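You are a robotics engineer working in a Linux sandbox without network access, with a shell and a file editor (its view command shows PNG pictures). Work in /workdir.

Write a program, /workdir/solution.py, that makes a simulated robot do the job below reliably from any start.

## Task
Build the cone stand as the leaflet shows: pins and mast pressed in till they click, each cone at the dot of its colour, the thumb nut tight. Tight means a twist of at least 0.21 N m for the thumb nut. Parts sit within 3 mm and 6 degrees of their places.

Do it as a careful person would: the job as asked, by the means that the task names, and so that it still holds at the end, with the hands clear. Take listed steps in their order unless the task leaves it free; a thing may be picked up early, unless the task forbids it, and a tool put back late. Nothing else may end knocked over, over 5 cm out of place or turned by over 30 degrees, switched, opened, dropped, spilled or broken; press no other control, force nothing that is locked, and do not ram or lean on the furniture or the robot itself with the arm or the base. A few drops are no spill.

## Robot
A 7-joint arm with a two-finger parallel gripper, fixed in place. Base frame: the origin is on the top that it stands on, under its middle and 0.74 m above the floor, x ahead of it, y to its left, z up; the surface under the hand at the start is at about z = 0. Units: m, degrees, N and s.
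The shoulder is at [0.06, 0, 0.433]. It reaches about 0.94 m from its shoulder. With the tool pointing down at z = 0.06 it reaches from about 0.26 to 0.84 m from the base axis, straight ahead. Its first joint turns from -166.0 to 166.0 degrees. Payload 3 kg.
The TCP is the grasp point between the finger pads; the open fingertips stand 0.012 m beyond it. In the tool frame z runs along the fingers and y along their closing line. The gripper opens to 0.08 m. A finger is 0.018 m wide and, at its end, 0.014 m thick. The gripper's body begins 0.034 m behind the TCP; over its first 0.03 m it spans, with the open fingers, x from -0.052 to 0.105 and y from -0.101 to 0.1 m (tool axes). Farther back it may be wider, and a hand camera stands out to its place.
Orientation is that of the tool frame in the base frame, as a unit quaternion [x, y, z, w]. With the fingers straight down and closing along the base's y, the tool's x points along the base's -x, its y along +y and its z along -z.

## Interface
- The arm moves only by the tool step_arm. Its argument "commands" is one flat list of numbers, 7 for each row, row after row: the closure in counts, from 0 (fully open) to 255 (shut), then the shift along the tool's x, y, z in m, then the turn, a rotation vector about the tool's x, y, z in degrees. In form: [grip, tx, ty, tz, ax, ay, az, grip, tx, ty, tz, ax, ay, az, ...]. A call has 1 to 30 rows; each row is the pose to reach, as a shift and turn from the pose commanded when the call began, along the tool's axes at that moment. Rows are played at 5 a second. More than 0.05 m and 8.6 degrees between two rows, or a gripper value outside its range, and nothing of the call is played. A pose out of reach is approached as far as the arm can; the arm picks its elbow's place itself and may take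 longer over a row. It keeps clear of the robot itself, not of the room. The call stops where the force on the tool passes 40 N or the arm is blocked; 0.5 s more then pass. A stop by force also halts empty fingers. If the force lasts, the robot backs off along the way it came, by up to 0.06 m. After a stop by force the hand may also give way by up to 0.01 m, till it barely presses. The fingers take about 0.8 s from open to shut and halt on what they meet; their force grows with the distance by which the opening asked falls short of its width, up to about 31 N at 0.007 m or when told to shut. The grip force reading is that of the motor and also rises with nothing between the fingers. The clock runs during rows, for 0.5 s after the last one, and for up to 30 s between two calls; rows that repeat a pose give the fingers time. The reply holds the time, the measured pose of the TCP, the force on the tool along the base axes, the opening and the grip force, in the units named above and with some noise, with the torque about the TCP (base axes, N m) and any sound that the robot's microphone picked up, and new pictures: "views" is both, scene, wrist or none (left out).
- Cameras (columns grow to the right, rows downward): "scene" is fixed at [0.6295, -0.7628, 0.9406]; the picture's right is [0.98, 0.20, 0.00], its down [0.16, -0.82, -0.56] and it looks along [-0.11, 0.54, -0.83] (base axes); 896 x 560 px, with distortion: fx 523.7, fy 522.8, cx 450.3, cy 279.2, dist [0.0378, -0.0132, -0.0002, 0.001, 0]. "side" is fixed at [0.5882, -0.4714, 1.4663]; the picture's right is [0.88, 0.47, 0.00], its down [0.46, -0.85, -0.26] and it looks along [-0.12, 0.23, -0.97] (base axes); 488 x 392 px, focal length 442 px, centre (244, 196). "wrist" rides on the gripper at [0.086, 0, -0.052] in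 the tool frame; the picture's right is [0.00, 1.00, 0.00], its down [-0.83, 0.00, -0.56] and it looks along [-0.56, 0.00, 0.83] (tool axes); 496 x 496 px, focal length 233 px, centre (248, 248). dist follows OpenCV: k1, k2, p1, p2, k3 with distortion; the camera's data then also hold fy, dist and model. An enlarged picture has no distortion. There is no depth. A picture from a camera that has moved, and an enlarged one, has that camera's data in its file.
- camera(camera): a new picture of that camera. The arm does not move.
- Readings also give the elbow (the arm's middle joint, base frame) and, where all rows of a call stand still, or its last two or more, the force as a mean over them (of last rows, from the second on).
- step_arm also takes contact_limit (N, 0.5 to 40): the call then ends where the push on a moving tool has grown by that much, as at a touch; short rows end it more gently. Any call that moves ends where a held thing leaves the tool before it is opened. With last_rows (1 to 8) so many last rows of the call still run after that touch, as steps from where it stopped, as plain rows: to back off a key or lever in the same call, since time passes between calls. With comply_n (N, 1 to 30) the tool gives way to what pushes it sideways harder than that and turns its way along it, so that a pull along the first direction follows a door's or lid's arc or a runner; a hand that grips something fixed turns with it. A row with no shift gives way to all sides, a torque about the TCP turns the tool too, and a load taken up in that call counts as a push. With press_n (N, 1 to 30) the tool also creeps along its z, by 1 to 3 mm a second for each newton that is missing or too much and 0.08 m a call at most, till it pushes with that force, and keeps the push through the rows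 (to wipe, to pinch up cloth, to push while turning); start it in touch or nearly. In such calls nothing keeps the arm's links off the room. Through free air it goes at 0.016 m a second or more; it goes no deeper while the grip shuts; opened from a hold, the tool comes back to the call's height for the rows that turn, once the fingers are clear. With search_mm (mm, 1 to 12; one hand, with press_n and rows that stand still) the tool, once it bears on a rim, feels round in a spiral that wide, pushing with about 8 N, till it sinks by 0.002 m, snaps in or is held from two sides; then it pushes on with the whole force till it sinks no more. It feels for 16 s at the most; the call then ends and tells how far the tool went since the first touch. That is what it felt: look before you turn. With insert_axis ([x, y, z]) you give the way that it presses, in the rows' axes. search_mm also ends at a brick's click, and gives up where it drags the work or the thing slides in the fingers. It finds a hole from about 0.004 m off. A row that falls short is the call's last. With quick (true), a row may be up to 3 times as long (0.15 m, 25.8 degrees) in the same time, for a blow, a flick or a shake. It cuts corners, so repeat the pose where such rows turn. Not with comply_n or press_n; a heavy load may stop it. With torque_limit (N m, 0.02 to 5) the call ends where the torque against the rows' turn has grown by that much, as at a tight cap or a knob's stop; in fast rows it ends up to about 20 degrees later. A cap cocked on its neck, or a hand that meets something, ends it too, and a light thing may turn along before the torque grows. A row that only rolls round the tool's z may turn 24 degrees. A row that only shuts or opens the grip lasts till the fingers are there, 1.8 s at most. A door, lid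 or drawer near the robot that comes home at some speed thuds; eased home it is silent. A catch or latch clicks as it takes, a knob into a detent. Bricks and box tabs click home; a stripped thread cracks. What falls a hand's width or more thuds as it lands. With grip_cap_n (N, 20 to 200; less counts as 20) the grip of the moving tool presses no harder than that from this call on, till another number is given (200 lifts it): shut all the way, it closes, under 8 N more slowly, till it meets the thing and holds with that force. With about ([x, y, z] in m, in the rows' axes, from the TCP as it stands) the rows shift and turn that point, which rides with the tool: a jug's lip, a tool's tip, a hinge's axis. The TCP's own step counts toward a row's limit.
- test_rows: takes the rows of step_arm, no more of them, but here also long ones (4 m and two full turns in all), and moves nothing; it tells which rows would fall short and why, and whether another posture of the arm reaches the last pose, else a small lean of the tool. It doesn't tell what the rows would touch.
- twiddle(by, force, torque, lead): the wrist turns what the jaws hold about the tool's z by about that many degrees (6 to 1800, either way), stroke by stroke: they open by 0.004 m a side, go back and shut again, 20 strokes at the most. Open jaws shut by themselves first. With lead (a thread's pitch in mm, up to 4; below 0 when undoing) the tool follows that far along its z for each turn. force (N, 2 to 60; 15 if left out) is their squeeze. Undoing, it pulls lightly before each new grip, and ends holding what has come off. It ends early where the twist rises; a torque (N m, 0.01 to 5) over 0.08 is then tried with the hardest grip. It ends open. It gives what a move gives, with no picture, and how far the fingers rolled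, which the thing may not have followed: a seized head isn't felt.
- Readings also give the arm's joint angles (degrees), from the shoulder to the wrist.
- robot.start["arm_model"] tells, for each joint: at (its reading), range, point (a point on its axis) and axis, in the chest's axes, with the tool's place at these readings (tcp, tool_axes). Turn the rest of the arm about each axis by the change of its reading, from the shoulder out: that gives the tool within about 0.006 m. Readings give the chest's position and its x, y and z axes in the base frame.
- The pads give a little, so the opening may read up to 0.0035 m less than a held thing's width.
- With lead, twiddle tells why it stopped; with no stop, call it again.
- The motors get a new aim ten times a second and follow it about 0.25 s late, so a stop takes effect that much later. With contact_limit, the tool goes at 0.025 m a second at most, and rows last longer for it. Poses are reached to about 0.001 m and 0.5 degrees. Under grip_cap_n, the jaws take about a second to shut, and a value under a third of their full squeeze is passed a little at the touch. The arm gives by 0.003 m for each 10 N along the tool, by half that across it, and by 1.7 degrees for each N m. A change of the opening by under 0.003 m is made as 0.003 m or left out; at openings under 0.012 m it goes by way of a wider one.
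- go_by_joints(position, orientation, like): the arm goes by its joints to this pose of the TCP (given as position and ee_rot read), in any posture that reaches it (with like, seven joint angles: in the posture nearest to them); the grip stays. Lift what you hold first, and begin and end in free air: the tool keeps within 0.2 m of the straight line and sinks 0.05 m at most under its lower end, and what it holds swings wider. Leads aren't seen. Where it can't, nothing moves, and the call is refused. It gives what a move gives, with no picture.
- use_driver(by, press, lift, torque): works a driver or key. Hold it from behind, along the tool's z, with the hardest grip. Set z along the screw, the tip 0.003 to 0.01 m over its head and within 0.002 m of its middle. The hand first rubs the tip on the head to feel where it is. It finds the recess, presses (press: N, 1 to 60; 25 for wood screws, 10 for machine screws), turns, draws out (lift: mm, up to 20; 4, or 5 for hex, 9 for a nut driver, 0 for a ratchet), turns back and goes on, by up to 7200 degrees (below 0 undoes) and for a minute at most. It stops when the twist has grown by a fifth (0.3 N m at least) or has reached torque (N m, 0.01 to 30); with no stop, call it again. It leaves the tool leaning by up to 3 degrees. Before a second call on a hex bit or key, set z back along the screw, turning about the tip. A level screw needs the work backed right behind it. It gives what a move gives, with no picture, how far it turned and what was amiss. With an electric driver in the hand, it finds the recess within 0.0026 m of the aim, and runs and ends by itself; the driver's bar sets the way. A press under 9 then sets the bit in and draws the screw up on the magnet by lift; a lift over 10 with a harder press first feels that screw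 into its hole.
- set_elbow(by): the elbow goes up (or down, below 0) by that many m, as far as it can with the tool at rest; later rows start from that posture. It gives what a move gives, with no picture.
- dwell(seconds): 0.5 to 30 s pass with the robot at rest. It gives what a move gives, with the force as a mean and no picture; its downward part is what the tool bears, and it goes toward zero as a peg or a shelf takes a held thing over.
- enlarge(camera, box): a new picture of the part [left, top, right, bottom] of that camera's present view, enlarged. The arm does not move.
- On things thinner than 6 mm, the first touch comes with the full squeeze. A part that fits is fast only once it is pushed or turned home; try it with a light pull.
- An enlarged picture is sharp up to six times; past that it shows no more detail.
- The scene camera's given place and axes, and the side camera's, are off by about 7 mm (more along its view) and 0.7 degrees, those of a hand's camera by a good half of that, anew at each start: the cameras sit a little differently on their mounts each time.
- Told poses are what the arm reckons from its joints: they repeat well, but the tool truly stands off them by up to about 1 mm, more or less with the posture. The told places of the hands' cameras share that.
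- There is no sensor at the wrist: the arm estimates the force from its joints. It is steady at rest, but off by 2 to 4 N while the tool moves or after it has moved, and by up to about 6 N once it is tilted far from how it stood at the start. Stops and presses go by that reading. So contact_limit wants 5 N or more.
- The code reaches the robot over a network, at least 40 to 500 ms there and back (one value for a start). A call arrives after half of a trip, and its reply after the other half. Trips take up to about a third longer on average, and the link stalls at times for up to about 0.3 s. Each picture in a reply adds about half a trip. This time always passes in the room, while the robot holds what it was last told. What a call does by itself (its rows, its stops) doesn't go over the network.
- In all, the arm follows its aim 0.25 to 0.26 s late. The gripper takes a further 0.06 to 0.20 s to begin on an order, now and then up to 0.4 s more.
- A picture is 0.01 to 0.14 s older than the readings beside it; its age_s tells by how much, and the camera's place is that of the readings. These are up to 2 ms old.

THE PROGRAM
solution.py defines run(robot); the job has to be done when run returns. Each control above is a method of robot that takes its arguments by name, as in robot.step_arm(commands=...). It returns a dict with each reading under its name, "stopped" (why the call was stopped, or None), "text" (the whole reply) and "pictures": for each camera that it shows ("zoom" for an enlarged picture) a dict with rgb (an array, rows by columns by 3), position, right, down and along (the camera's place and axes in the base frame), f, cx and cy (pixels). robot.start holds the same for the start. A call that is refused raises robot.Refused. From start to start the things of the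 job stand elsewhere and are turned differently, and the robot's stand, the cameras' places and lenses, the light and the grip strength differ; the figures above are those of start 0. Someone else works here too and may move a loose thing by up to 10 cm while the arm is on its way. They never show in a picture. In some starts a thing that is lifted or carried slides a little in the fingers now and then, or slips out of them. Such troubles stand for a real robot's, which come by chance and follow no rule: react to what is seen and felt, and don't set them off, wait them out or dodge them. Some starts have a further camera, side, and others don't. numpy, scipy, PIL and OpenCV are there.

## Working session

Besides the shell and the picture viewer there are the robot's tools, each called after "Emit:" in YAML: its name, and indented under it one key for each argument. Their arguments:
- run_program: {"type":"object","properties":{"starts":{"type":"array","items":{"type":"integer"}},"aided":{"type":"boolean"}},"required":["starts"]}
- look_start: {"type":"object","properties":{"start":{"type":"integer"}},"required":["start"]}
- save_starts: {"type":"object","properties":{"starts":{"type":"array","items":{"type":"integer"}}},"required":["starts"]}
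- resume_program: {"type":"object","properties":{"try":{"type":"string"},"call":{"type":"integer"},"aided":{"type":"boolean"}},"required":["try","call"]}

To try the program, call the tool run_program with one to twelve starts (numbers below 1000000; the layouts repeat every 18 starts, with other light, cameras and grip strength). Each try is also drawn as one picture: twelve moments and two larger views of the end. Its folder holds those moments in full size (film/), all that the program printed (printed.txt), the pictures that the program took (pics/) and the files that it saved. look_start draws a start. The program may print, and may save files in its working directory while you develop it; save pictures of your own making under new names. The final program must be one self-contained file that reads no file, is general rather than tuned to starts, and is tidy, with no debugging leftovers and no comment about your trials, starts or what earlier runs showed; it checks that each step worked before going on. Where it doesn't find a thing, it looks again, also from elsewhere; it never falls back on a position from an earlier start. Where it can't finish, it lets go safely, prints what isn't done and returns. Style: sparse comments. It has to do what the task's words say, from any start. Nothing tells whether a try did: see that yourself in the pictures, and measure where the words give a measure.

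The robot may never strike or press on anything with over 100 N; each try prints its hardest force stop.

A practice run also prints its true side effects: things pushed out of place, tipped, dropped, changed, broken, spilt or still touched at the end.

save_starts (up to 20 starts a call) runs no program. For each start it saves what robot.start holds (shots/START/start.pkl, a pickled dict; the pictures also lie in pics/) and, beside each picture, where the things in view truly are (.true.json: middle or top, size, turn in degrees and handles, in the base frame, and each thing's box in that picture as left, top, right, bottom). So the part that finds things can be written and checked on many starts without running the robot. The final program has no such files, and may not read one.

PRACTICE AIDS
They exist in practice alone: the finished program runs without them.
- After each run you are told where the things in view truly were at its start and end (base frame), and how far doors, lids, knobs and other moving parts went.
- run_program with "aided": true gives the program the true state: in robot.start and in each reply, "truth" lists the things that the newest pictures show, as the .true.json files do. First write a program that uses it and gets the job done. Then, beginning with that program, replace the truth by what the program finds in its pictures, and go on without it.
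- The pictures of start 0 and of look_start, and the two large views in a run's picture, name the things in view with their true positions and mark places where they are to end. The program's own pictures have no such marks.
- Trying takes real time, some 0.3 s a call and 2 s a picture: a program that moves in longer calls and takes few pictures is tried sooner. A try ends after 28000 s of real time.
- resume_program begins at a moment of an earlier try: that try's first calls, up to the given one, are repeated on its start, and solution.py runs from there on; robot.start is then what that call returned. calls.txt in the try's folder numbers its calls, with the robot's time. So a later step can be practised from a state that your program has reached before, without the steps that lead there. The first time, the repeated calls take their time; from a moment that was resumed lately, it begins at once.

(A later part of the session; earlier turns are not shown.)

```bash
cd /workdir; cat src/45_find.py src/50_arm.py
```

```text
# ---------------------------------------------------------------- finding things

SURE = 0.52


class Patch:
    """A rectangle on the bench."""

    def __init__(self, pose, half):
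        self.pose, self.half = pose, np.asarray(half, float)

    def cells(self, size, level=0.0):
        x, y = np.meshgrid(*(size * np.arange(-n, n + 1) for n in (self.half / size).astype(int)))
        return apply(self.pose, np.stack([x, y, np.full_like(x, level)], -1))


def find_bench(views):
    """The wooden top; its y points away from the robot."""
    cells = Patch(np.eye(4), (1.3, 1.3)).cells(0.01)
    wood = np.any([(lookup(v.coloured('wood'), v.project(cells)) > 0) & v.sees(cells) for v in views], 0)
    labels = ndimage.label(ndimage.binary_opening(wood, iterations=2))[0]
    wood = (labels > 0) & (np.bincount(labels.ravel())[labels] > 300)
    if not wood.any():
        raise Trouble('the bench is not in view')
    middle, sides, yaw = cv2.minAreaRect(cells[wood][:, :2].astype(np.float32))
    yaw += 90 * (sides[0] < sides[1])
    yaw += 180 * (heading(yaw + 90)[:2] @ middle < 0)
    return Patch(upright(*middle, 0, yaw), (max(sides) / 2, min(sides) / 2))


def find_wall(views, patch, known):
    """The wall, which stands just behind the line where the wood ends."""
    strip = Patch(patch.pose @ frame(patch.half[1] * Y), (patch.half[0] - 0.05, 0.1))
    cells = strip.cells(2 * MM).reshape(-1, 3)
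    local = apply(inv(strip.pose), cells)
    votes = -0.004 * np.sign(local[:, 1])
    for view in views:
        wood = (view.coloured('wood') - 0.3) * ~view.covered(known)
        votes += view.sees(cells) * lookup(wood, view.project(cells))
    lines = []
    for yaw in np.arange(-4, 4.1, 0.2):
        sums, edges = np.histogram(local @ heading(yaw + 90), 160, (-0.16, 0.16), weights=votes)
        lines.append((sums.cumsum().max(), edges[sums.cumsum().argmax() + 1], yaw))
    _, y, yaw = max(lines)
    return box(-2000, 2000, 12, 2000, 0, 2000).moved(strip.pose @ upright(0, y, 0, yaw))


def guesses(kind, views, patch, known, count):
    """The poses on the patch at which the views show most of a part's colour."""
    size = np.clip(kind.radius / 60, 2 * MM, 4 * MM)
    band = np.clip(kind.radius / 2, 6 * MM, 15 * MM)
    cells = patch.cells(size)
    shown, seen = np.zeros((2, len(kind.levels)) + cells.shape[:2], np.float32)
    for view in views:
        colour, free = view.coloured(kind.colour), ~view.covered(known)
        for i, level in enumerate(kind.levels):
            pixels = view.project(cells + level * Z)
            sees = view.sees(cells + level * Z) & lookup(free, pixels)
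            shown[i] += sees * lookup(colour, pixels)
            seen[i] += sees
    charts = shown / (seen + 0.1)
    found = []
    for yaw in np.arange(0, kind.period or 1, 3.0):
        merit = 0
        for level, chart in zip(kind.levels, charts):
            around = Patch(upright(0, 0, 0, -yaw), [kind.radius + band] * 2).cells(size, level)
            solids = kind.solids[:1] if kind is LEAFLET else kind.solids
            away = np.min([solid.distance(around) for solid in solids], 0)
            inside, rim = away < MM, (away > band / 3) & (away < band)
            merit = merit + cv2.filter2D(chart, -1, inside / inside.sum() - 0.8 * rim / rim.sum(),
                                         borderType=cv2.BORDER_CONSTANT) / len(charts)
        peaks = (merit > 0.08) & (merit == cv2.dilate(merit, np.ones((9, 9))))
        found += [(m, x, y, yaw + yaw_of(patch.pose)) for m, (x, y, _) in zip(merit[peaks], cells[peaks])]
    best = []
    for _, x, y, yaw in sorted(found, reverse=True):
        if len(best) < count and all(np.hypot(x - a, y - b) > 0.02 or abs(wrap(yaw - c)) > 12
                                     for a, b, c in best):
            best.append((x, y, yaw))
    return [upright(x, y, 0, yaw) for x, y, yaw in best]


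def settle(kind, pose, views, hiding, span=8):
    """Fits a part that rests within span mm of the pose."""
    ranges = {0: (span, span / 6), 1: (span, span / 6)}
    if kind.period or tilt_of(pose) > 30:
        ranges[5] = (span / 2.5, span / 12)
    pose = search(kind.looks(pose), pose, views, ranges, hiding=hiding)
    slack = (3, 3, 0, 0, 0, 2 * (5 in ranges))
    return fit(kind.looks(pose), pose, views, slack, hiding=hiding, reaches=(5, 3, 2))


def find(kind, views, patch, known, count=1):
    """The poses of up to count parts of a kind, the surest first."""
    poses = guesses(kind, views, patch, known, count + (7 if kind.period else 4))
    if kind is LEAFLET:
        poses = [search(kind.shape, pose, views, {0: (60, 3), 1: (9, 3), 5: (3, 0.75)}, hiding=known)
                 for pose in poses]
    tried = [settle(kind, pose, views, known) for pose in poses]
    found = []
    for pose, score in sorted(tried, key=lambda result: -result[1]):
        if score > SURE and all(norm(pos(pose) - pos(other)) > kind.radius for other in found):
            found.append(pose)
    return found[:count]


def strange_edges(view, others, tolerance):
    """For twelve directions, the edges in the view that the other things do not account for."""
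    known = np.uint8(view.hand)
    for thing in others:
        points, tangents = showing(thing.kind.shape, thing.pose, view)
        ends = [view.project(apply(thing.pose, points + way * MM * tangents)) for way in (-3, 3)]
        cv2.polylines(known, np.stack(ends, 1).astype(np.int32), False, 1, 5)
    products, spread = crispness(view.smoothed(view.rgb)), np.ones((2 * tolerance + 1,) * 2)
    return np.array([cv2.dilate(np.uint8(255 * edginess(products, angle)) * (1 - known), spread)
                     for angle in np.radians(np.arange(0, 180, 15))])


def attitudes(kind):
    """The ways in which a part may rest: upright, on its side, or propped on something."""
    step = np.degrees(4 * MM / norm(kind.points - kind.middle).max())
    props = min(2.5 * step, 12) * np.arange(-3, 4)
    tilts = [0, *(props + (128 if kind is SEAT else 91))]
    if kind.height < kind.radius + MM:
        tilts += [*props[4:], 180]
    for tilt in tilts:
        count = 360 / step * (1 if kind is GUIDE else np.sin(np.radians(tilt))) + 6 * bool(kind.period)
        yield from turn(Z, np.linspace(0, 360, int(count) + 1, False)) @ turn(X, tilt)


def find_fallen(kind, views, patch, others):
    """The pose of a part that has come to rest on the patch in any way, or None."""
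    size, known = 2.5 * MM, solids_of(others) + ROBOT_STAND[:1]
    cells = patch.cells(size)
    ground, likely = np.zeros(cells.shape[:2]), np.zeros(cells.shape[:2], bool)
    for solid in known[:-1]:
        top = solid.corners()[:, 2].max()
        ground = np.maximum(ground, top * (solid.distance(cells + pos(solid.pose) * Z) < 0))
    colours = [~v.coloured('wood') if kind.colour == 'steel' else v.coloured(kind.colour) for v in views]
    for rise in np.arange(4, 50, 4) * MM:
        at = cells + (ground + rise)[..., None] * Z
        likely |= sum(v.sees(at) & lookup(c, v.project(at)) for v, c in zip(views, colours)) >= 3
    edges = [strange_edges(v, others, int(v.f / norm(v.eye - pos(patch.pose)) * 1.4 * MM)) for v in views]
    tried = []
    for attitude in attitudes(kind):
        anywhere = kind.colour == 'steel' and attitude[2, 2] > 0.99
        spots = np.argwhere((likely | anywhere) & (ground < 0.04))
        around = (kind.points - kind.middle) @ attitude.T
        under = around[np.argsort(around[:, 2])[:len(around) // 2]]
        tile_of = spots // 40 @ (1000, 1)
        for rows in (spots[tile_of == tile] for tile in np.unique(tile_of)):
            heights = np.max(lookup(ground, rows[:, None, ::-1] + under[:, :2] / size) - under[:, 2], 1)
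            poses = frame(cells[tuple(rows.T)] + heights[:, None] * Z - attitude @ kind.middle, attitude)
            merit = sum(evidence(kind.looks(attitude), poses, *pair) for pair in zip(views, edges))
            tried.append((merit.max(), poses[merit.argmax()].copy()))
    tried.sort(key=lambda result: -result[0])
    fits = [settle_freely(kind, pose, views, known) for _, pose in tried[:12]]
    for pose, score in sorted(fits, key=lambda result: -result[1]):
        points = apply(pose, kind.points)
        if score > SURE and abs(gaps(points[None], 0 * points[:, 0], known + [TOP])) < 7 * MM:
            return end_over_end(kind, pose) if kind in (PIN, WASHER) and tilt_of(pose) > 90 else pose
    return None


def end_over_end(kind, pose):
    return pose @ frame(kind.height * Z, turn(X, 180))


def evidence(shape, poses, view, edges):
    """How much speaks for each of the poses, which differ only in place."""
    middle = poses[len(poses) // 2]
    points, tangents = shape.outline(apply(inv(middle), view.eye))
    pick = np.linspace(0, len(points) - 1, 40).astype(int)
    normals = across(view, middle, points[pick], tangents[pick])[1]
    pixels = view.project(pos(poses)[:, None] + points[pick] @ rot(middle).T)
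    cols, rows = np.moveaxis(np.clip(np.rint(pixels), 0, view.size - 1).astype(int), 2, 0)
    return edges[np.rint(azimuth(normals) / 15).astype(int) % 12, rows, cols].mean(1)


def settle_freely(kind, pose, views, hiding):
    middle = frame(kind.middle)
    step = np.degrees(1.5 * MM / norm(kind.points - kind.middle).max())
    ranges = {0: (3, 1.5), 1: (3, 1.5), 2: (6, 1.5), 3: (3 * step, step), 4: (2 * step, step)}
    pose = search(kind.looks(pose), pose, views, ranges, pose @ middle, hiding)
    return fit(kind.looks(pose), pose, views, (3, 3, 3, 6, 6, 6), pose @ middle, hiding, (6, 4, 3, 2))


def between_fingers(kind, pose, tool, view, hiding):
    """Fits a held part; between the pads it can only have slid and turned in their plane."""
    per_mm = min(np.degrees(MM / norm(apply(pose, kind.points) - pos(tool)).max()), 1.2)
    shape = kind.looks(pose)
    first = fit(shape, pose, [view], (0.2, 0.3, 0.3, 0.2, 0.15 * per_mm, 1), tool, hiding)
    if first[1] > 0.85:
        return first
    sunk = frame(-12 * MM * rot(tool)[2] * (1, 0, 1)) @ inv(tool) @ pose
    others = []
    for tilt in np.arange(-24, 25, 6):
        guess = search(shape, tool @ frame(rot=turn(Y, tilt)) @ sunk, [view],
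                       {0: (14, 1), 2: (20, 1.5), 4: (3, 1.2 * per_mm)}, tool, hiding)
        others.append(fit(shape, guess, [view], (2, 0.4, 2, 0.5, 2, 2), tool, hiding))

    def merit(result):
        return result[1] - 0.005 * min(angle_between(rot(result[0])[:, 2], rot(pose)[:, 2]), 10)

    best = max(others, key=merit)
    return best if merit(best) > first[1] + 0.08 else first


def sightings(views, base):
    """The edges of the base in each view that shows it well, were the camera ever so far off."""
    matches = []
    for view in views:
        pose = search(BASE.shape, base, [view], {0: (15, 3), 1: (15, 3), 5: (4, 1)})
        pose, score = fit(BASE.shape, pose, [view], (5, 5, 8, 0.5, 0.5, 2))
        found = match(BASE.shape, pose, view, 2)
        if score > 0.55 and found and len(found.points) > 200:
            matches.append(found)
    return matches


def calibrate(views, bases):
    """The correction of the hand camera's mount that makes the views agree about the base."""
    base, matches = max(((base, sightings(views, base)) for base in bases),
                        key=lambda pair: sum(found.strength.sum() for found in pair[1]))
    if not matches:
        return None
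    spread = np.array([10, 10, 0, 0, 0, 3] + [4, 4, 5, 0.4, 0.4, 0.4]
                      + [0.3, 0.3, 0.3, 0.03, 0.03, 0.03] * len(matches))

    def errors(state):
        moved, correction, *wobbles = twist((state * spread).reshape(-1, 6))
        for found, wobble in zip(matches, wobbles):
            found.view.pose = found.view.told @ correction @ wobble
        misses = np.concatenate([found.errors(base @ moved) * found.strength for found in matches])
        return np.concatenate([0.5 * np.sign(misses) * np.sqrt(np.log1p(misses ** 2)), state])

    correction = twist((least_squares(errors, 0 * spread).x * spread)[6:12])
    for view in views:
        view.pose = view.told @ correction
    return correction


# ---------------------------------------------------------------- moving

OPEN = 0.08


class Arm:
    """The robot's controls in terms of poses, with its latest readings."""

    def __init__(self, robot):
        self.robot = robot
        self.correction, self.gain = np.eye(4), np.zeros(3)
        self.sounds, self.knocks = '', 0
        self.read(robot.start)
        self.aim, self.asked = self.tool, self.opening

    def read(self, reply):
        self.reply = reply
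        self.tool = frame(reply['position'], Rotation.from_quat(reply['ee_rot']).as_matrix())
        self.joints = np.array(reply['joint angles'], float)
        self.opening = reply['opening']
        self.sounds += str(reply.get('heard', ''))
        self.force = np.array(reply.get('mean force', reply['wrist_force']), float)
        self.torque = np.array(reply['wrist_torque'], float)

    def call(self, control, **arguments):
        try:
            self.read(getattr(self.robot, control)(**arguments))
        except self.robot.Refused as refusal:
            raise Trouble(f'{control} was refused: {refusal}') from None
        return self.reply['stopped']

    def play(self, poses, **options):
        """Plays the poses as rows; returns why it was stopped, if it was."""
        closure = float(np.clip(255 * (1 - self.asked / OPEN), 0, 255))
        for first in range(0, len(poses), 30):
            batch = np.array(poses[first:first + 30])
            steps = inv(self.aim) @ batch
            rows = np.column_stack([np.full(len(batch), closure), pos(steps), rotvec(rot(steps))])
            stopped = self.call('step_arm', commands=rows.ravel().tolist(), **options)
            if not stopped and norm(pos(self.tool) - pos(batch[-1])) > 14 * MM:
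                stopped = 'the arm fell short'
            self.aim = self.tool if stopped or 'out of reach' in self.reply['text'] else batch[-1]
            if stopped:
                return stopped
        return None

    def line(self, *goals, step=0.03, rest=1, **options):
        poses = [self.aim]
        for goal in goals:
            way = inv(poses[-1]) @ goal
            count = int(max(norm(pos(way)) / step, norm(rotvec(rot(way))) / 7)) + 1
            poses += list(between(poses[-1], goal, np.arange(1, count + 1) / count))
        return self.play(poses[1:] + poses[-1:] * rest, **options)

    def move_by(self, shift, **options):
        return self.line(shifted(self.aim, shift), **options)

    def grip(self, opening, **options):
        self.asked = opening
        self.play([self.aim] * 2, **options)

    def jump(self, joints, halvings=3):
        """Goes to a posture, in shorter legs if the robot finds no way."""
        goal, before = link_frames(joints)[7], self.joints
        try:
            stopped = self.call('go_by_joints', position=pos(goal).tolist(), like=joints.tolist(),
                                orientation=Rotation.from_matrix(rot(goal)).as_quat().tolist())
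        except Trouble:
            if halvings:
                self.jump((self.joints + joints) / 2, halvings - 1)
                return self.jump(joints, halvings - 1)
            stopped = self.line(goal)
        self.aim = self.tool if stopped else goal
        if stopped and 'blocked' in stopped:
            self.knocks += 1
            back = before - self.joints
            self.line(link_frames(self.joints + back * 8 / max(abs(back).max(), 8))[7])
        if stopped:
            raise Trouble(f'the arm was stopped on its way: {stopped}')

    def view(self, picture):
        hand = [solid.moved(self.tool) for solid in hand_outline(self.opening)]
        return View(picture, self.correction, self.gain, hand)

    def look(self):
        return self.view(self.robot.camera(camera='wrist')['pictures']['wrist'])

    def enlarged(self, left, top, side):
        corners = [int(left), int(top), int(left + side), int(top + side)]
        return self.robot.enlarge(camera='wrist', box=corners)['pictures']['zoom']

    def close_up(self, points, margin=8 * MM):
        """An enlarged picture that just takes in the points."""
        lens = self.robot.start['pictures']['wrist']
        width = lens['rgb'].shape[1]
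        local = apply(inv(self.tool @ CAMERA_MOUNT @ self.correction), points)
        pixels = (lens['cx'], lens['cy']) + lens['f'] * local[:, :2] / np.maximum(local[:, 2:], 0.01)
        rim = lens['f'] * margin / np.maximum(local[:, 2:], 0.05)
        low, high = np.clip([(pixels - rim).min(0), (pixels + rim).max(0)], 0, width)
        least = max(width / 6, lens['f'] * 0.09 / max(local[:, 2].mean(), 0.05))
        side = int(min(max((high - low).max(), least), width))
        return self.view(self.enlarged(*np.clip((low + high - side) // 2, 0, width - side), side))

    def panorama(self):
        """A sharp picture of all that lies ahead of the fingers, put together from six."""
        wide = self.look().rgb
        side = wide.shape[1] // 3
        tiles = [[self.enlarged(col * side, row * side, side) for col in range(3)] for row in range(2)]

        def evened(row, col):
            rgb, same = tiles[row][col]['rgb'], wide[row * side:, col * side:][:side, :side]
            return np.clip(np.rint(rgb * (same.mean((0, 1)) / rgb.mean((0, 1)))), 0, 255)

        whole = np.vstack([np.hstack([evened(row, col) for col in range(3)]) for row in range(2)])
        return self.view({**tiles[0][0], 'rgb': whole})


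def looking_at(target, eye, yaw, above_centre=18):
    """Tool poses that put the camera at the eye, with the target ahead of the fingers."""
    along = unit(target - eye)
    right = unit(np.cross(heading(yaw), along))
    along = np.broadcast_to(along, right.shape)
    axes = np.stack([right, np.cross(along, right), along], -1) @ turn(X, -above_centre)
    return frame(eye, axes) @ inv(CAMERA_MOUNT)


def hand_clearance(tools, solids, opening, load=None):
    balls = [PALM_BALLS] + ([] if opening is None else [finger_balls(opening)])
    if load is not None:
        balls.append(np.column_stack([load, np.zeros(len(load))]))
    return gaps(*placed_balls(tools, np.vstack(balls)), solids + ROBOT_STAND + ROBOT_TRUNK)


def clearance(joints, solids, opening, load=None):
    """How far each posture keeps the arm, the hand and its load from the solids."""
    valid, joints = ~np.isnan(joints).any(1), np.nan_to_num(joints)
    centres, radii = arm_balls(joints)
    least = np.minimum(hand_clearance(link_frames(joints)[7], solids, opening, load),
                       gaps(centres, radii + 8 * MM, solids + ROBOT_STAND))
    return np.where(valid, least, -1.0)


class Router:
    """Finds postures that lead from start to goal in free air; room gives their clearance."""

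    def __init__(self, start, goal, room, margin):
        self.ends, self.room, self.margin = np.array([start, goal]), room, margin
        self.end_tools, end_room = link_frames(self.ends)[7], room(self.ends)
        self.end_margins = np.minimum(0.6 * end_room, end_room - 2 * MM)

    def is_free(self, a, b):
        path = np.linspace(a, b, int(abs(b - a).max() / 1.5) + 4)
        tools = link_frames(path)[7]
        places = pos(tools)
        off_line = norm(places - np.linspace(places[0], places[-1], len(path))).max()
        if off_line > 0.15 or places[:, 2].min() < places[[0, -1], 2].min() - 0.03:
            return False
        apart = np.maximum(norm(places[:, None] - pos(self.end_tools)) - 0.08, 0)
        turned = abs(rot(tools)[:, None] - rot(self.end_tools)).max((2, 3))
        needed = np.minimum((self.end_margins + 0.1 * apart + 0.015 * turned).min(1), self.margin)
        return all(np.all(self.room(path[::every]) >= needed[::every]) for every in (7, 1))

    def rises(self, end):
        q, tool = self.ends[end], self.end_tools[end]
        out = azimuth(pos(tool) - SHOULDER)
        shifts = [up * Z + aside for up in (0.04, 0.09, 0.16, 0.24, 0.34)
                  for aside in (0, *0.1 * heading(out + np.arange(0, 360, 90)))]
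        raised = follow(np.tile(q, (len(shifts), 1)), shifted(tool, np.array(shifts)), 8)
        raised = raised[self.room(raised) > self.margin]
        ways = [[q]] + [[q, other] for other in raised if self.is_free(q, other)]
        ready = np.array([out, -10, 0, 125, 0, 65, q[6]])
        return ways + [way + [ready] for way in ways if self.is_free(way[-1], ready)][:1]

    def plain(self):
        """Straight there, or over the top."""
        if self.is_free(*self.ends):
            return [self.ends[1]]
        pairs = itertools.product(self.rises(0), self.rises(1))
        for up, down in sorted(pairs, key=lambda pair: effort(pair[0] + pair[1][::-1])):
            legs = np.linspace(up[-1], down[-1], int(abs(up[-1] - down[-1])[:4].max() / 60) + 2)
            if all(self.is_free(a, b) for a, b in zip(legs, legs[1:])):
                return up[1:] + list(legs[1:-1]) + down[::-1]
        return None

    def winding(self):
        """Grows a tree of postures from each end till the two meet."""
        low = np.maximum(self.ends.min(0) - 35, JOINT_LOW + 3)
        high = np.minimum(self.ends.max(0) + 35, JOINT_HIGH - 3)
        trees = [self.rises(0), self.rises(1)]
        for i, aim in enumerate(np.random.default_rng(0).uniform(low, high, (200, 7))):
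            tips = [None, None]
            for end in (i % 2, 1 - i % 2):
                tip = min(trees[end], key=lambda way: effort([way[-1], aim]))
                for q in np.linspace(tip[-1], aim, int(abs(aim - tip[-1]).max() / 15) + 2)[1:]:
                    if not self.is_free(tip[-1], q):
                        break
                    tip = tip + [q]
                    trees[end].append(tip)
                tips[end], aim = tip, tip[-1]
            if np.allclose(tips[0][-1], tips[1][-1]):
                return self.shortened(tips[0] + tips[1][-2::-1])
        return None

    def shortened(self, way):
        if len(way) < 2:
            return []
        far = next((i for i in range(len(way) - 1, 1, -1) if self.is_free(way[0], way[i])), 1)
        return [way[far]] + self.shortened(way[far:])


def effort(stops):
    return np.sum(norm(np.diff(stops, axis=0) * (1, 1, 0.5, 1, 0.4, 0.4, 0.2)) + 10)
```

```bash
cd /workdir; cat src/60_bench.py src/70_plan.py
```

```text
# ---------------------------------------------------------------- keeping track of the bench

KIT = [(BASE, 1), *[(cone, 1) for cone in CONES], (LEAFLET, 1), (GUIDE, 1), (SEAT, 4),
       (FULL_RACK, 1), (WASHER, 1), (NUT, 1)]
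# Spots to look at, as shares of the bench's half length and half width.
ROUNDS = [[(-0.53, 0.2), (-0.32, -0.45), (0.08, 0.2), (0.48, -0.2)],
          [(0.6, 0.15), (0.25, -0.55), (-0.2, 0.5), (-0.7, 0.55)],
          [(-0.45, -0.1), (-0.05, -0.2), (0.3, 0.3), (0.65, -0.5)]]


class Bench:
    """What stands where, and the arm's ways among it."""

    def __init__(self, arm):
        self.arm, self.things, self.fixed = arm, [], []
        self.patch = self.held = self.in_hand = None

    def all(self, kind):
        return [thing for thing in self.things if thing.kind is kind]

    def standing(self, *without):
        return [thing for thing in self.things
                if not thing.lost and thing not in (self.held, *without)]

    def solids(self, *without):
        return self.fixed + solids_of(self.standing(*without))

    def hiding(self, *without):
        carried = [] if self.held in (None, *without) else self.carried().solids
        return self.solids(*without) + ROBOT_STAND[:1] + carried

    def carried(self):
        self.held.pose = self.arm.tool @ self.in_hand
        return self.held

    def room(self, joints):
        load = apply(self.in_hand, self.held.kind.points) if self.held else None
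        return clearance(joints, self.solids() + [TOP], self.arm.opening, load)

    def way(self, start, goal):
        wide, narrow = (Router(start, goal, self.room, margin * MM) for margin in (30, 14))
        return wide.plain() or narrow.plain() or narrow.winding()

    def travel(self, joints):
        stops = self.way(self.arm.joints, joints)
        if stops is None:
            raise Trouble('there is no free way for the arm')
        for stop in stops:
            self.arm.jump(stop)
        self.arm.play([self.arm.aim])

    def look_at(self, target, height, slant=(0, 0, 0)):
        """Takes the camera to an easy place about that high over the target."""
        steps = np.linspace(-0.25, 0.25, 11)
        options = np.array(list(itertools.product(steps, steps, [0], range(-60, 61, 20))))
        tools = looking_at(target, target + height * Z + slant + options[:, :3],
                           azimuth(target - SHOULDER) + options[:, 3])
        joints, cost = easy_posture(tools)
        cost += 20 * norm(options[:, :2]) + abs(options[:, 3]) / 50
        cost[(self.room(joints) < 0.05) | (norm((pos(tools) - SHOULDER)[:, :2]) < 0.3)] = np.inf
        if np.isinf(cost.min()):
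            raise Trouble('there is no place to look from')
        self.travel(joints[cost.argmin()])

    def spot(self, share):
        return apply(self.patch.pose, (*(share * self.patch.half), 0))

    def survey(self):
        arm = self.arm
        arm.move_by(Z * max(0.42 - pos(arm.tool)[2], 0))
        pictures = [reply['pictures']['scene'] for reply in (arm.robot.start, arm.robot.camera(camera='scene'))]
        self.patch = find_bench([View(picture, gain=View(picture).balance()) for picture in pictures])
        length, width = self.patch.half / MM
        # Till the leaflet shows where the back is, any far edge may have the wall behind it.
        sides = [self.patch.pose @ upright(0, 0, 0, yaw) for yaw in (0, 180)]
        walls = [box(-2000, 2000, width - 10, 2000, 0, 2000).moved(side) for side in sides]
        self.fixed = [wall for wall in walls if wall.distance(Z) > 0.29]
        self.fixed.append(box(-length, length, -width, width, 0, 255).moved(self.patch.pose))
        views = []
        for shares in ROUNDS:
            for share in shares:
                self.look_at(self.spot(share), 0.5)
                views.append(arm.panorama())
            missing = self.take_stock(views)
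            if not missing:
                leaflet, = self.all(LEAFLET)
                self.patch.pose = max(sides, key=lambda side: pos(inv(side) @ leaflet.pose)[1])
                self.fixed = [find_wall(views, self.patch, solids_of(self.things))]
                return views
        raise Trouble(f'the {missing.name} was not found')

    def take_stock(self, views):
        """Finds the kit in the views; returns the first kind that falls short."""
        arm = self.arm
        arm.gain = np.median([view.balance() for view in views], 0)
        for view in views:
            view.gain = arm.gain
        self.things = []
        correction = calibrate(views, guesses(BASE, views, self.patch, ROBOT_STAND[:1], 4))
        if correction is None:
            return BASE
        arm.correction = correction
        for kind, count in KIT:
            patch = Patch(self.patch.pose, self.patch.half - 0.07 * (kind is LEAFLET))
            poses = find(kind, views, patch, ROBOT_STAND[:1] + solids_of(self.things), count)
            if len(poses) < count:
                return kind
            self.things += [Thing(kind, pose) for pose in poses]
        rack, = self.all(FULL_RACK)
        rack.kind = RACK
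        self.things += [Thing(kind, rack.pose @ frame((x * MM, 0, 5 * MM)))
                        for kind, x in [(MAST, 0)] + [(PIN, x) for x in RACK_HOLES]]
        return None

    def refine_camera(self, views):
        """Adds near views of the base from all round to those that the camera is set by."""
        base, = self.all(BASE)
        target, views = pos(base.pose), list(views)
        for yaw in (60, -20, -100, -180):
            yaws = azimuth(target - SHOULDER) + yaw + np.repeat([0, -20, 20], 3)
            heights = np.tile([0.3, 0.36, 0.42], 3)[:, None]
            joints, cost = easy_posture(looking_at(target, target + heights * (Z - 0.35 * heading(yaws)), yaws))
            usable = np.flatnonzero((cost < 5) & (self.room(joints) > 0.03))
            if len(usable):
                self.travel(joints[usable[0]])
                views.append(self.arm.panorama())
        correction = calibrate(views, [base.pose])
        if correction is not None:
            self.arm.correction = correction
        base.pose = settle(BASE, base.pose, views, self.hiding(base), 4)[0]
        return views

    def dot_colours(self, views):
        base, = self.all(BASE)
        dots = apply(base.pose, [(x * MM, DOT_Y * MM, 10 * MM) for x in BOSSES])
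        votes = {colour: sum(view.sees(dots) * lookup(view.coloured(colour), view.project(dots))
                             for view in views) for colour in THREADS}
        order = max(itertools.permutations(THREADS),
                    key=lambda colours: sum(votes[colour][i] for i, colour in enumerate(colours)))
        if sum(votes[colour][i] > 0 for i, colour in enumerate(order)) < 3:
            raise Trouble('the colours of the dots cannot be read')
        return order

    def riders(self, thing):
        return [other for other in self.things if other.mounted and thing.kind is BASE]

    def with_riders(self, thing):
        if not self.riders(thing):
            return thing.kind
        kind = copy.copy(thing.kind)
        kind.shape = Assembly([thing] + self.riders(thing))
        return kind

    def shift(self, thing, pose):
        for rider in self.riders(thing):
            rider.pose = pose @ inv(thing.pose) @ rider.pose
        thing.pose, thing.lost = pose, False

    def refit(self, thing, span=8, detail=None):
        """Looks at a thing from where the hand is; says whether it is still there."""
        views = [self.arm.close_up(thing.points, (span + 4) * MM if stands(thing) else 0.12)]
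        if detail is not None:
            views.append(self.arm.close_up([detail], 0.05))
        hiding = self.hiding(thing, *self.riders(thing))
        pose, score = settle(self.with_riders(thing), thing.pose, views, hiding, span)
        if score > SURE:
            self.shift(thing, pose)
        return score > SURE

    def glance(self):
        """Finds again whatever in view has left its place; says whether all was as known."""
        view, strays = self.arm.look(), []
        for thing in self.things:
            if thing.kind.colour == 'steel' or thing.kind is LEAFLET or thing.mounted or thing is self.held:
                continue
            points = np.vstack([0.6 * solid.points() + 0.4 * pos(solid.pose) for solid in thing.solids])
            seen = view.sees(points, 4) & unhidden(points, view.eye, self.hiding(thing) + ROBOT_TRUNK)
            if seen.mean() > 0.5 and lookup(view.coloured(thing.kind.colour), view.project(points[seen])).mean() < 0.5:
                strays.append(thing)
        strays = [thing for thing in strays if not self.refit(thing)]
        for thing in strays:
            self.seek(thing)
        return not strays

    def seek(self, thing):
        """Looks for a thing round its last place, then all over the bench."""
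        last = thing.points.mean(0) * (1, 1, 0)
        tiles = [self.spot(share) for share in itertools.product((-0.7, -0.25, 0.25, 0.7), (-0.5, 0.5))]
        for middle in [last] + sorted(tiles, key=lambda tile: norm(tile - last)):
            views = []
            for yaw in (0, 120, 240):
                self.look_at(middle, 0.38, 0.16 * heading(yaw))
                views.append(self.arm.panorama())
                if self.held:
                    views[-1].hand |= views[-1].covered(self.carried().solids)
            half = 0.32 if thing.kind is BASE else 0.2
            pose = self.pick_out(thing, views, Patch(frame(middle), (half, half)))
            if pose is not None:
                return self.shift(thing, pose)
        raise Trouble(f'the {thing.kind.name} is nowhere to be seen')

    def pick_out(self, thing, views, patch):
        kind = thing.kind
        others = self.standing(thing, *self.riders(thing))
        known = solids_of(others) + ROBOT_STAND[:1]
        if kind is BASE:
            return next(iter(find(self.with_riders(thing), views, patch, known)), None)
        for hole in self.free_holes(thing):
            if fit(kind.shape, hole, views, (1, 1, 0, 0.5, 0.5, 1), hiding=known)[1] > 0.6:
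                return hole
        return find_fallen(kind, views, patch, others)

    def free_holes(self, thing):
        """The places in the rack that would take this part."""
        rack, = self.all(RACK)
        holes = [rack.pose @ frame((x * MM, 0, 5 * MM))
                 for x in {PIN: RACK_HOLES, MAST: [0]}.get(thing.kind, [])]
        taken = [pos(other.pose) for other in self.all(thing.kind) if other is not thing]
        return [hole for hole in holes if all(norm(pos(hole) - place) > 0.02 for place in taken)]

    def check_hold(self):
        """Measures how the held thing sits between the fingers; says whether it sat still."""
        thing, tool = self.carried(), self.arm.tool
        before = thing.points
        for margin in (0.015, 0.04, 0.12):
            view = self.arm.close_up(before, margin)
            pose, score = between_fingers(thing.kind, thing.pose, tool, view, self.hiding(thing))
            if score > SURE:
                self.in_hand = inv(tool) @ pose
                return norm(self.carried().points - before).max() < 2.5 * MM
        raise Trouble('it does not show between the fingers')


# ---------------------------------------------------------------- choosing grips

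# A part's width where it is taken, the height that the fingertips stay above, and a cost.
GRIPS = {PIN: [(8, 66, 0), (8, 76, 0.7)], MAST: [(10, 181, 0), (14, 145, 3)],
         SEAT: [(30, 5, 0), (56, -10, 3)], GUIDE: [(24, 2, 0)], WASHER: [(22, 1.2, 0)],
         NUT: [(27.5, 4, 0)], **{cone: [(46, 72, 0), (46, 80, 1), (48, 50, 3)] for cone in CONES}}
LEAN_COSTS = {SEAT: 0.3, MAST: 2, WASHER: 2, NUT: 2}
PLAY = 16 * MM


class Step:
    """A part, its place on a thing, what it goes onto there and how deep it engages that."""

    def __init__(self, thing, base, place, onto, depth):
        self.thing, self.base, self.onto, self.depth = thing, base, onto, depth * MM
        self.place = frame(MM * np.array(place))

    @property
    def goal(self):
        return self.base.pose @ self.place


class Hold:
    """The tool's pose in a part's frame, and the part's width between the fingers."""

    def __init__(self, cost, pose, width):
        self.cost, self.pose, self.width = cost, pose, width


class Stance:
    """A pose of the tool, the straight way out of it, and the posture at the end of that way."""

    def __init__(self, cost, tool, way, joints):
        self.cost, self.tool, self.way, self.joints = cost, tool, way, joints


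def by_cost(options):
    return sorted(options, key=lambda option: option.cost)


def stands(thing):
    return tilt_of(thing.pose) < 40


def holds(thing):
    kind, found = thing.kind, []
    if stands(thing):
        leans, sides = (0, 8, 16, 24, 32, 42, 52), (90, 270) if kind is GUIDE else (0,)
    else:
        leans, sides = (45, 55, 65, 78, 90, 102), azimuth(rot(thing.pose)[2]) + np.array([0, 180])
    leans = np.union1d(leans, np.negative(leans))
    for (width, floor, cost), lean, side in itertools.product(GRIPS[kind], leans, sides):
        pose = frame(MM * (floor + abs(heading(lean)) @ (12, 9, 0)) * Z,
                     turn(Z, side) @ DOWN @ turn(Y, lean))
        tips = apply(thing.pose @ pose, MM * np.array([(-9, 0, 12), (9, 0, 12)]))
        near = thing.points[norm((thing.points - tips.mean(0))[:, :2]) < 0.04]
        lift = max(near[:, 2].min() + MM - tips[:, 2].min(), 0)
        if not (stands(thing) and lift > MM):
            found.append(Hold(cost + LEAN_COSTS.get(kind, 1) * min(lean ** 2, 45 * abs(lean)) / 400,
                              shifted(pose, lift * rot(thing.pose)[2]), width * MM))
    return by_cost(found)


def crowding(gap):
    return np.where(gap > 2.5 * MM, 25 * MM / np.maximum(gap, MM), np.inf)


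def stances(tools, ways, opening, load, others, supports):
    """The usable ones of the poses, the easiest first. The fingers and the load may come
    near the supports."""
    ways = np.broadcast_to(ways, pos(tools).shape)

    def usable(joints, tools, ways):
        cost, (gap, palm_gap) = awkwardness(joints), np.ones((2, len(tools)))
        for share in (0, 0.1, 0.25, 0.45, 0.7, 1):
            live = np.isfinite(cost + crowding(gap) + crowding(palm_gap))
            if not live.any():
                return []
            q = joints[live] = follow(joints[live], shifted(tools[live], share * ways[live]))
            gap[live] = np.minimum(gap[live], clearance(q, others, opening, load))
            palm_gap[live] = np.minimum(palm_gap[live], clearance(q, supports, None))
        cost = np.maximum(cost, awkwardness(joints)) + crowding(gap) + 0.3 * crowding(palm_gap)
        return [Stance(*row) for row in zip(cost, tools, ways, joints) if np.isfinite(row[0])]

    free = np.isfinite(crowding(hand_clearance(tools, others, opening, load))
                       + crowding(hand_clearance(tools, supports, None)))
    if not free.any():
        return []
    tools, ways = tools[free], ways[free]
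    found = usable(easy_posture(tools)[0], tools, ways)
    if all(stance.cost > 8 for stance in found):
        joints = postures(tools[:, None], LAST_JOINTS)
        which = np.nonzero(awkwardness(joints) < 14)
        which = tuple(index[::len(index) // 600 + 1] for index in which)
        found += usable(joints[which], tools[which[0]], ways[which[0]])
    return by_cost(found)


def spins(period):
    return frame(rot=turn(Z, np.arange(0, 360, period or 7.5)))


def pick_stances(bench, thing, hold):
    kind = thing.kind
    tools = thing.pose @ spins(kind.period if stands(thing) else 360) @ hold.pose
    around = bench.solids(thing)
    beds = [solid for solid in around if solid.distance(thing.points).min() < 4 * MM]
    back = unit(-rot(tools)[:, :, 2] * (1, 1, 0))
    ways = np.vstack([0.075 * Z + 0 * back, 0.055 * Z + (0 if beds else 0.05) * back])
    tools = np.vstack([tools, tools])
    found = stances(tools, ways, hold.width + PLAY, apply(inv(hold.pose), kind.points),
                    [solid for solid in around if solid not in beds], [TOP] + thing.solids + beds)
    fingers = finger_balls(hold.width + PLAY)
    return [stance for stance in found if gaps(*placed_balls(stance.tool[None], fingers), beds + [TOP]) > 0]


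def short_of(step, hold):
    """How far above its place a part is let go: a seat slides the last bit down its pin,
    because the palm would meet the pin's end."""
    heights = np.arange(0, step.depth - 0.015, 2 * MM)
    if step.thing.kind is not SEAT or not step.onto:
        return 0
    palms = placed_balls(shifted(step.goal @ hold.pose, heights[:, None] * Z), PALM_BALLS)
    return heights[np.argmax(gaps(*palms, solids_of(step.onto)) > 4 * MM)]


def put_stances(bench, step, hold):
    kind, fall = step.thing.kind, short_of(step, hold)
    if kind is NUT and step.onto and tilt_of(hold.pose) < 176:
        return []
    return stances(shifted(step.goal, fall * Z) @ spins(kind.period) @ hold.pose,
                   (step.depth - fall + 0.04) * Z, hold.width + PLAY,
                   apply(inv(hold.pose), kind.points), bench.solids(step.thing, *step.onto),
                   [TOP] + solids_of(step.onto))


def lay_bys(bench, thing):
    """Steps that stand a part somewhere else, from where it can be taken anew."""
    if thing.kind in (PIN, MAST):
        return [Step(thing, Thing(RACK, hole), (0, 0, 0), bench.all(RACK), 30)
                for hole in bench.free_holes(thing)]
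    spots = Patch(bench.patch.pose, bench.patch.half - 0.1).cells(0.05).reshape(-1, 3)
    room = np.min([solid.distance(spots) for solid in bench.solids(thing)], 0)
    merit = np.minimum(room, thing.kind.radius + 0.08) - 0.2 * abs(norm(spots) - 0.55)
    return [Step(thing, Thing(thing.kind, upright(*spot, yaw_of(thing.pose))), (0, 0, 0), [], 0)
            for spot in spots[np.argsort(-merit)[:12:4]]]


def plan(bench, step):
    """The best hold and stance in which to pick a part up for that step, if there is one."""
    options = []
    for hold in holds(step.thing):
        if hold.cost > min([np.inf] + [option[0] for option in options]):
            break
        picks = pick_stances(bench, step.thing, hold)
        for put in picks and put_stances(bench, step, hold)[:1]:
            cost = hold.cost + put.cost + 60 * short_of(step, hold)
            options += [(cost + pick.cost, hold, pick) for pick in picks[:5:2]]
    for _, hold, pick in sorted(options, key=lambda option: option[0])[:12]:
        if bench.way(bench.arm.joints, pick.joints):
            return hold, pick
    return None


def is_reachable(bench, thing):
    return any(pick_stances(bench, thing, hold) for hold in holds(thing))


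def barred(bench, steps):
    """The parts that would be out of reach by the time of their step."""
    poses, found = [step.thing.pose for step in steps], []
    for step in steps:
        if not is_reachable(bench, step.thing):
            found.append(step.thing)
        step.thing.pose = step.goal
    for step, pose in zip(steps, poses):
        step.thing.pose = pose
    return found
```

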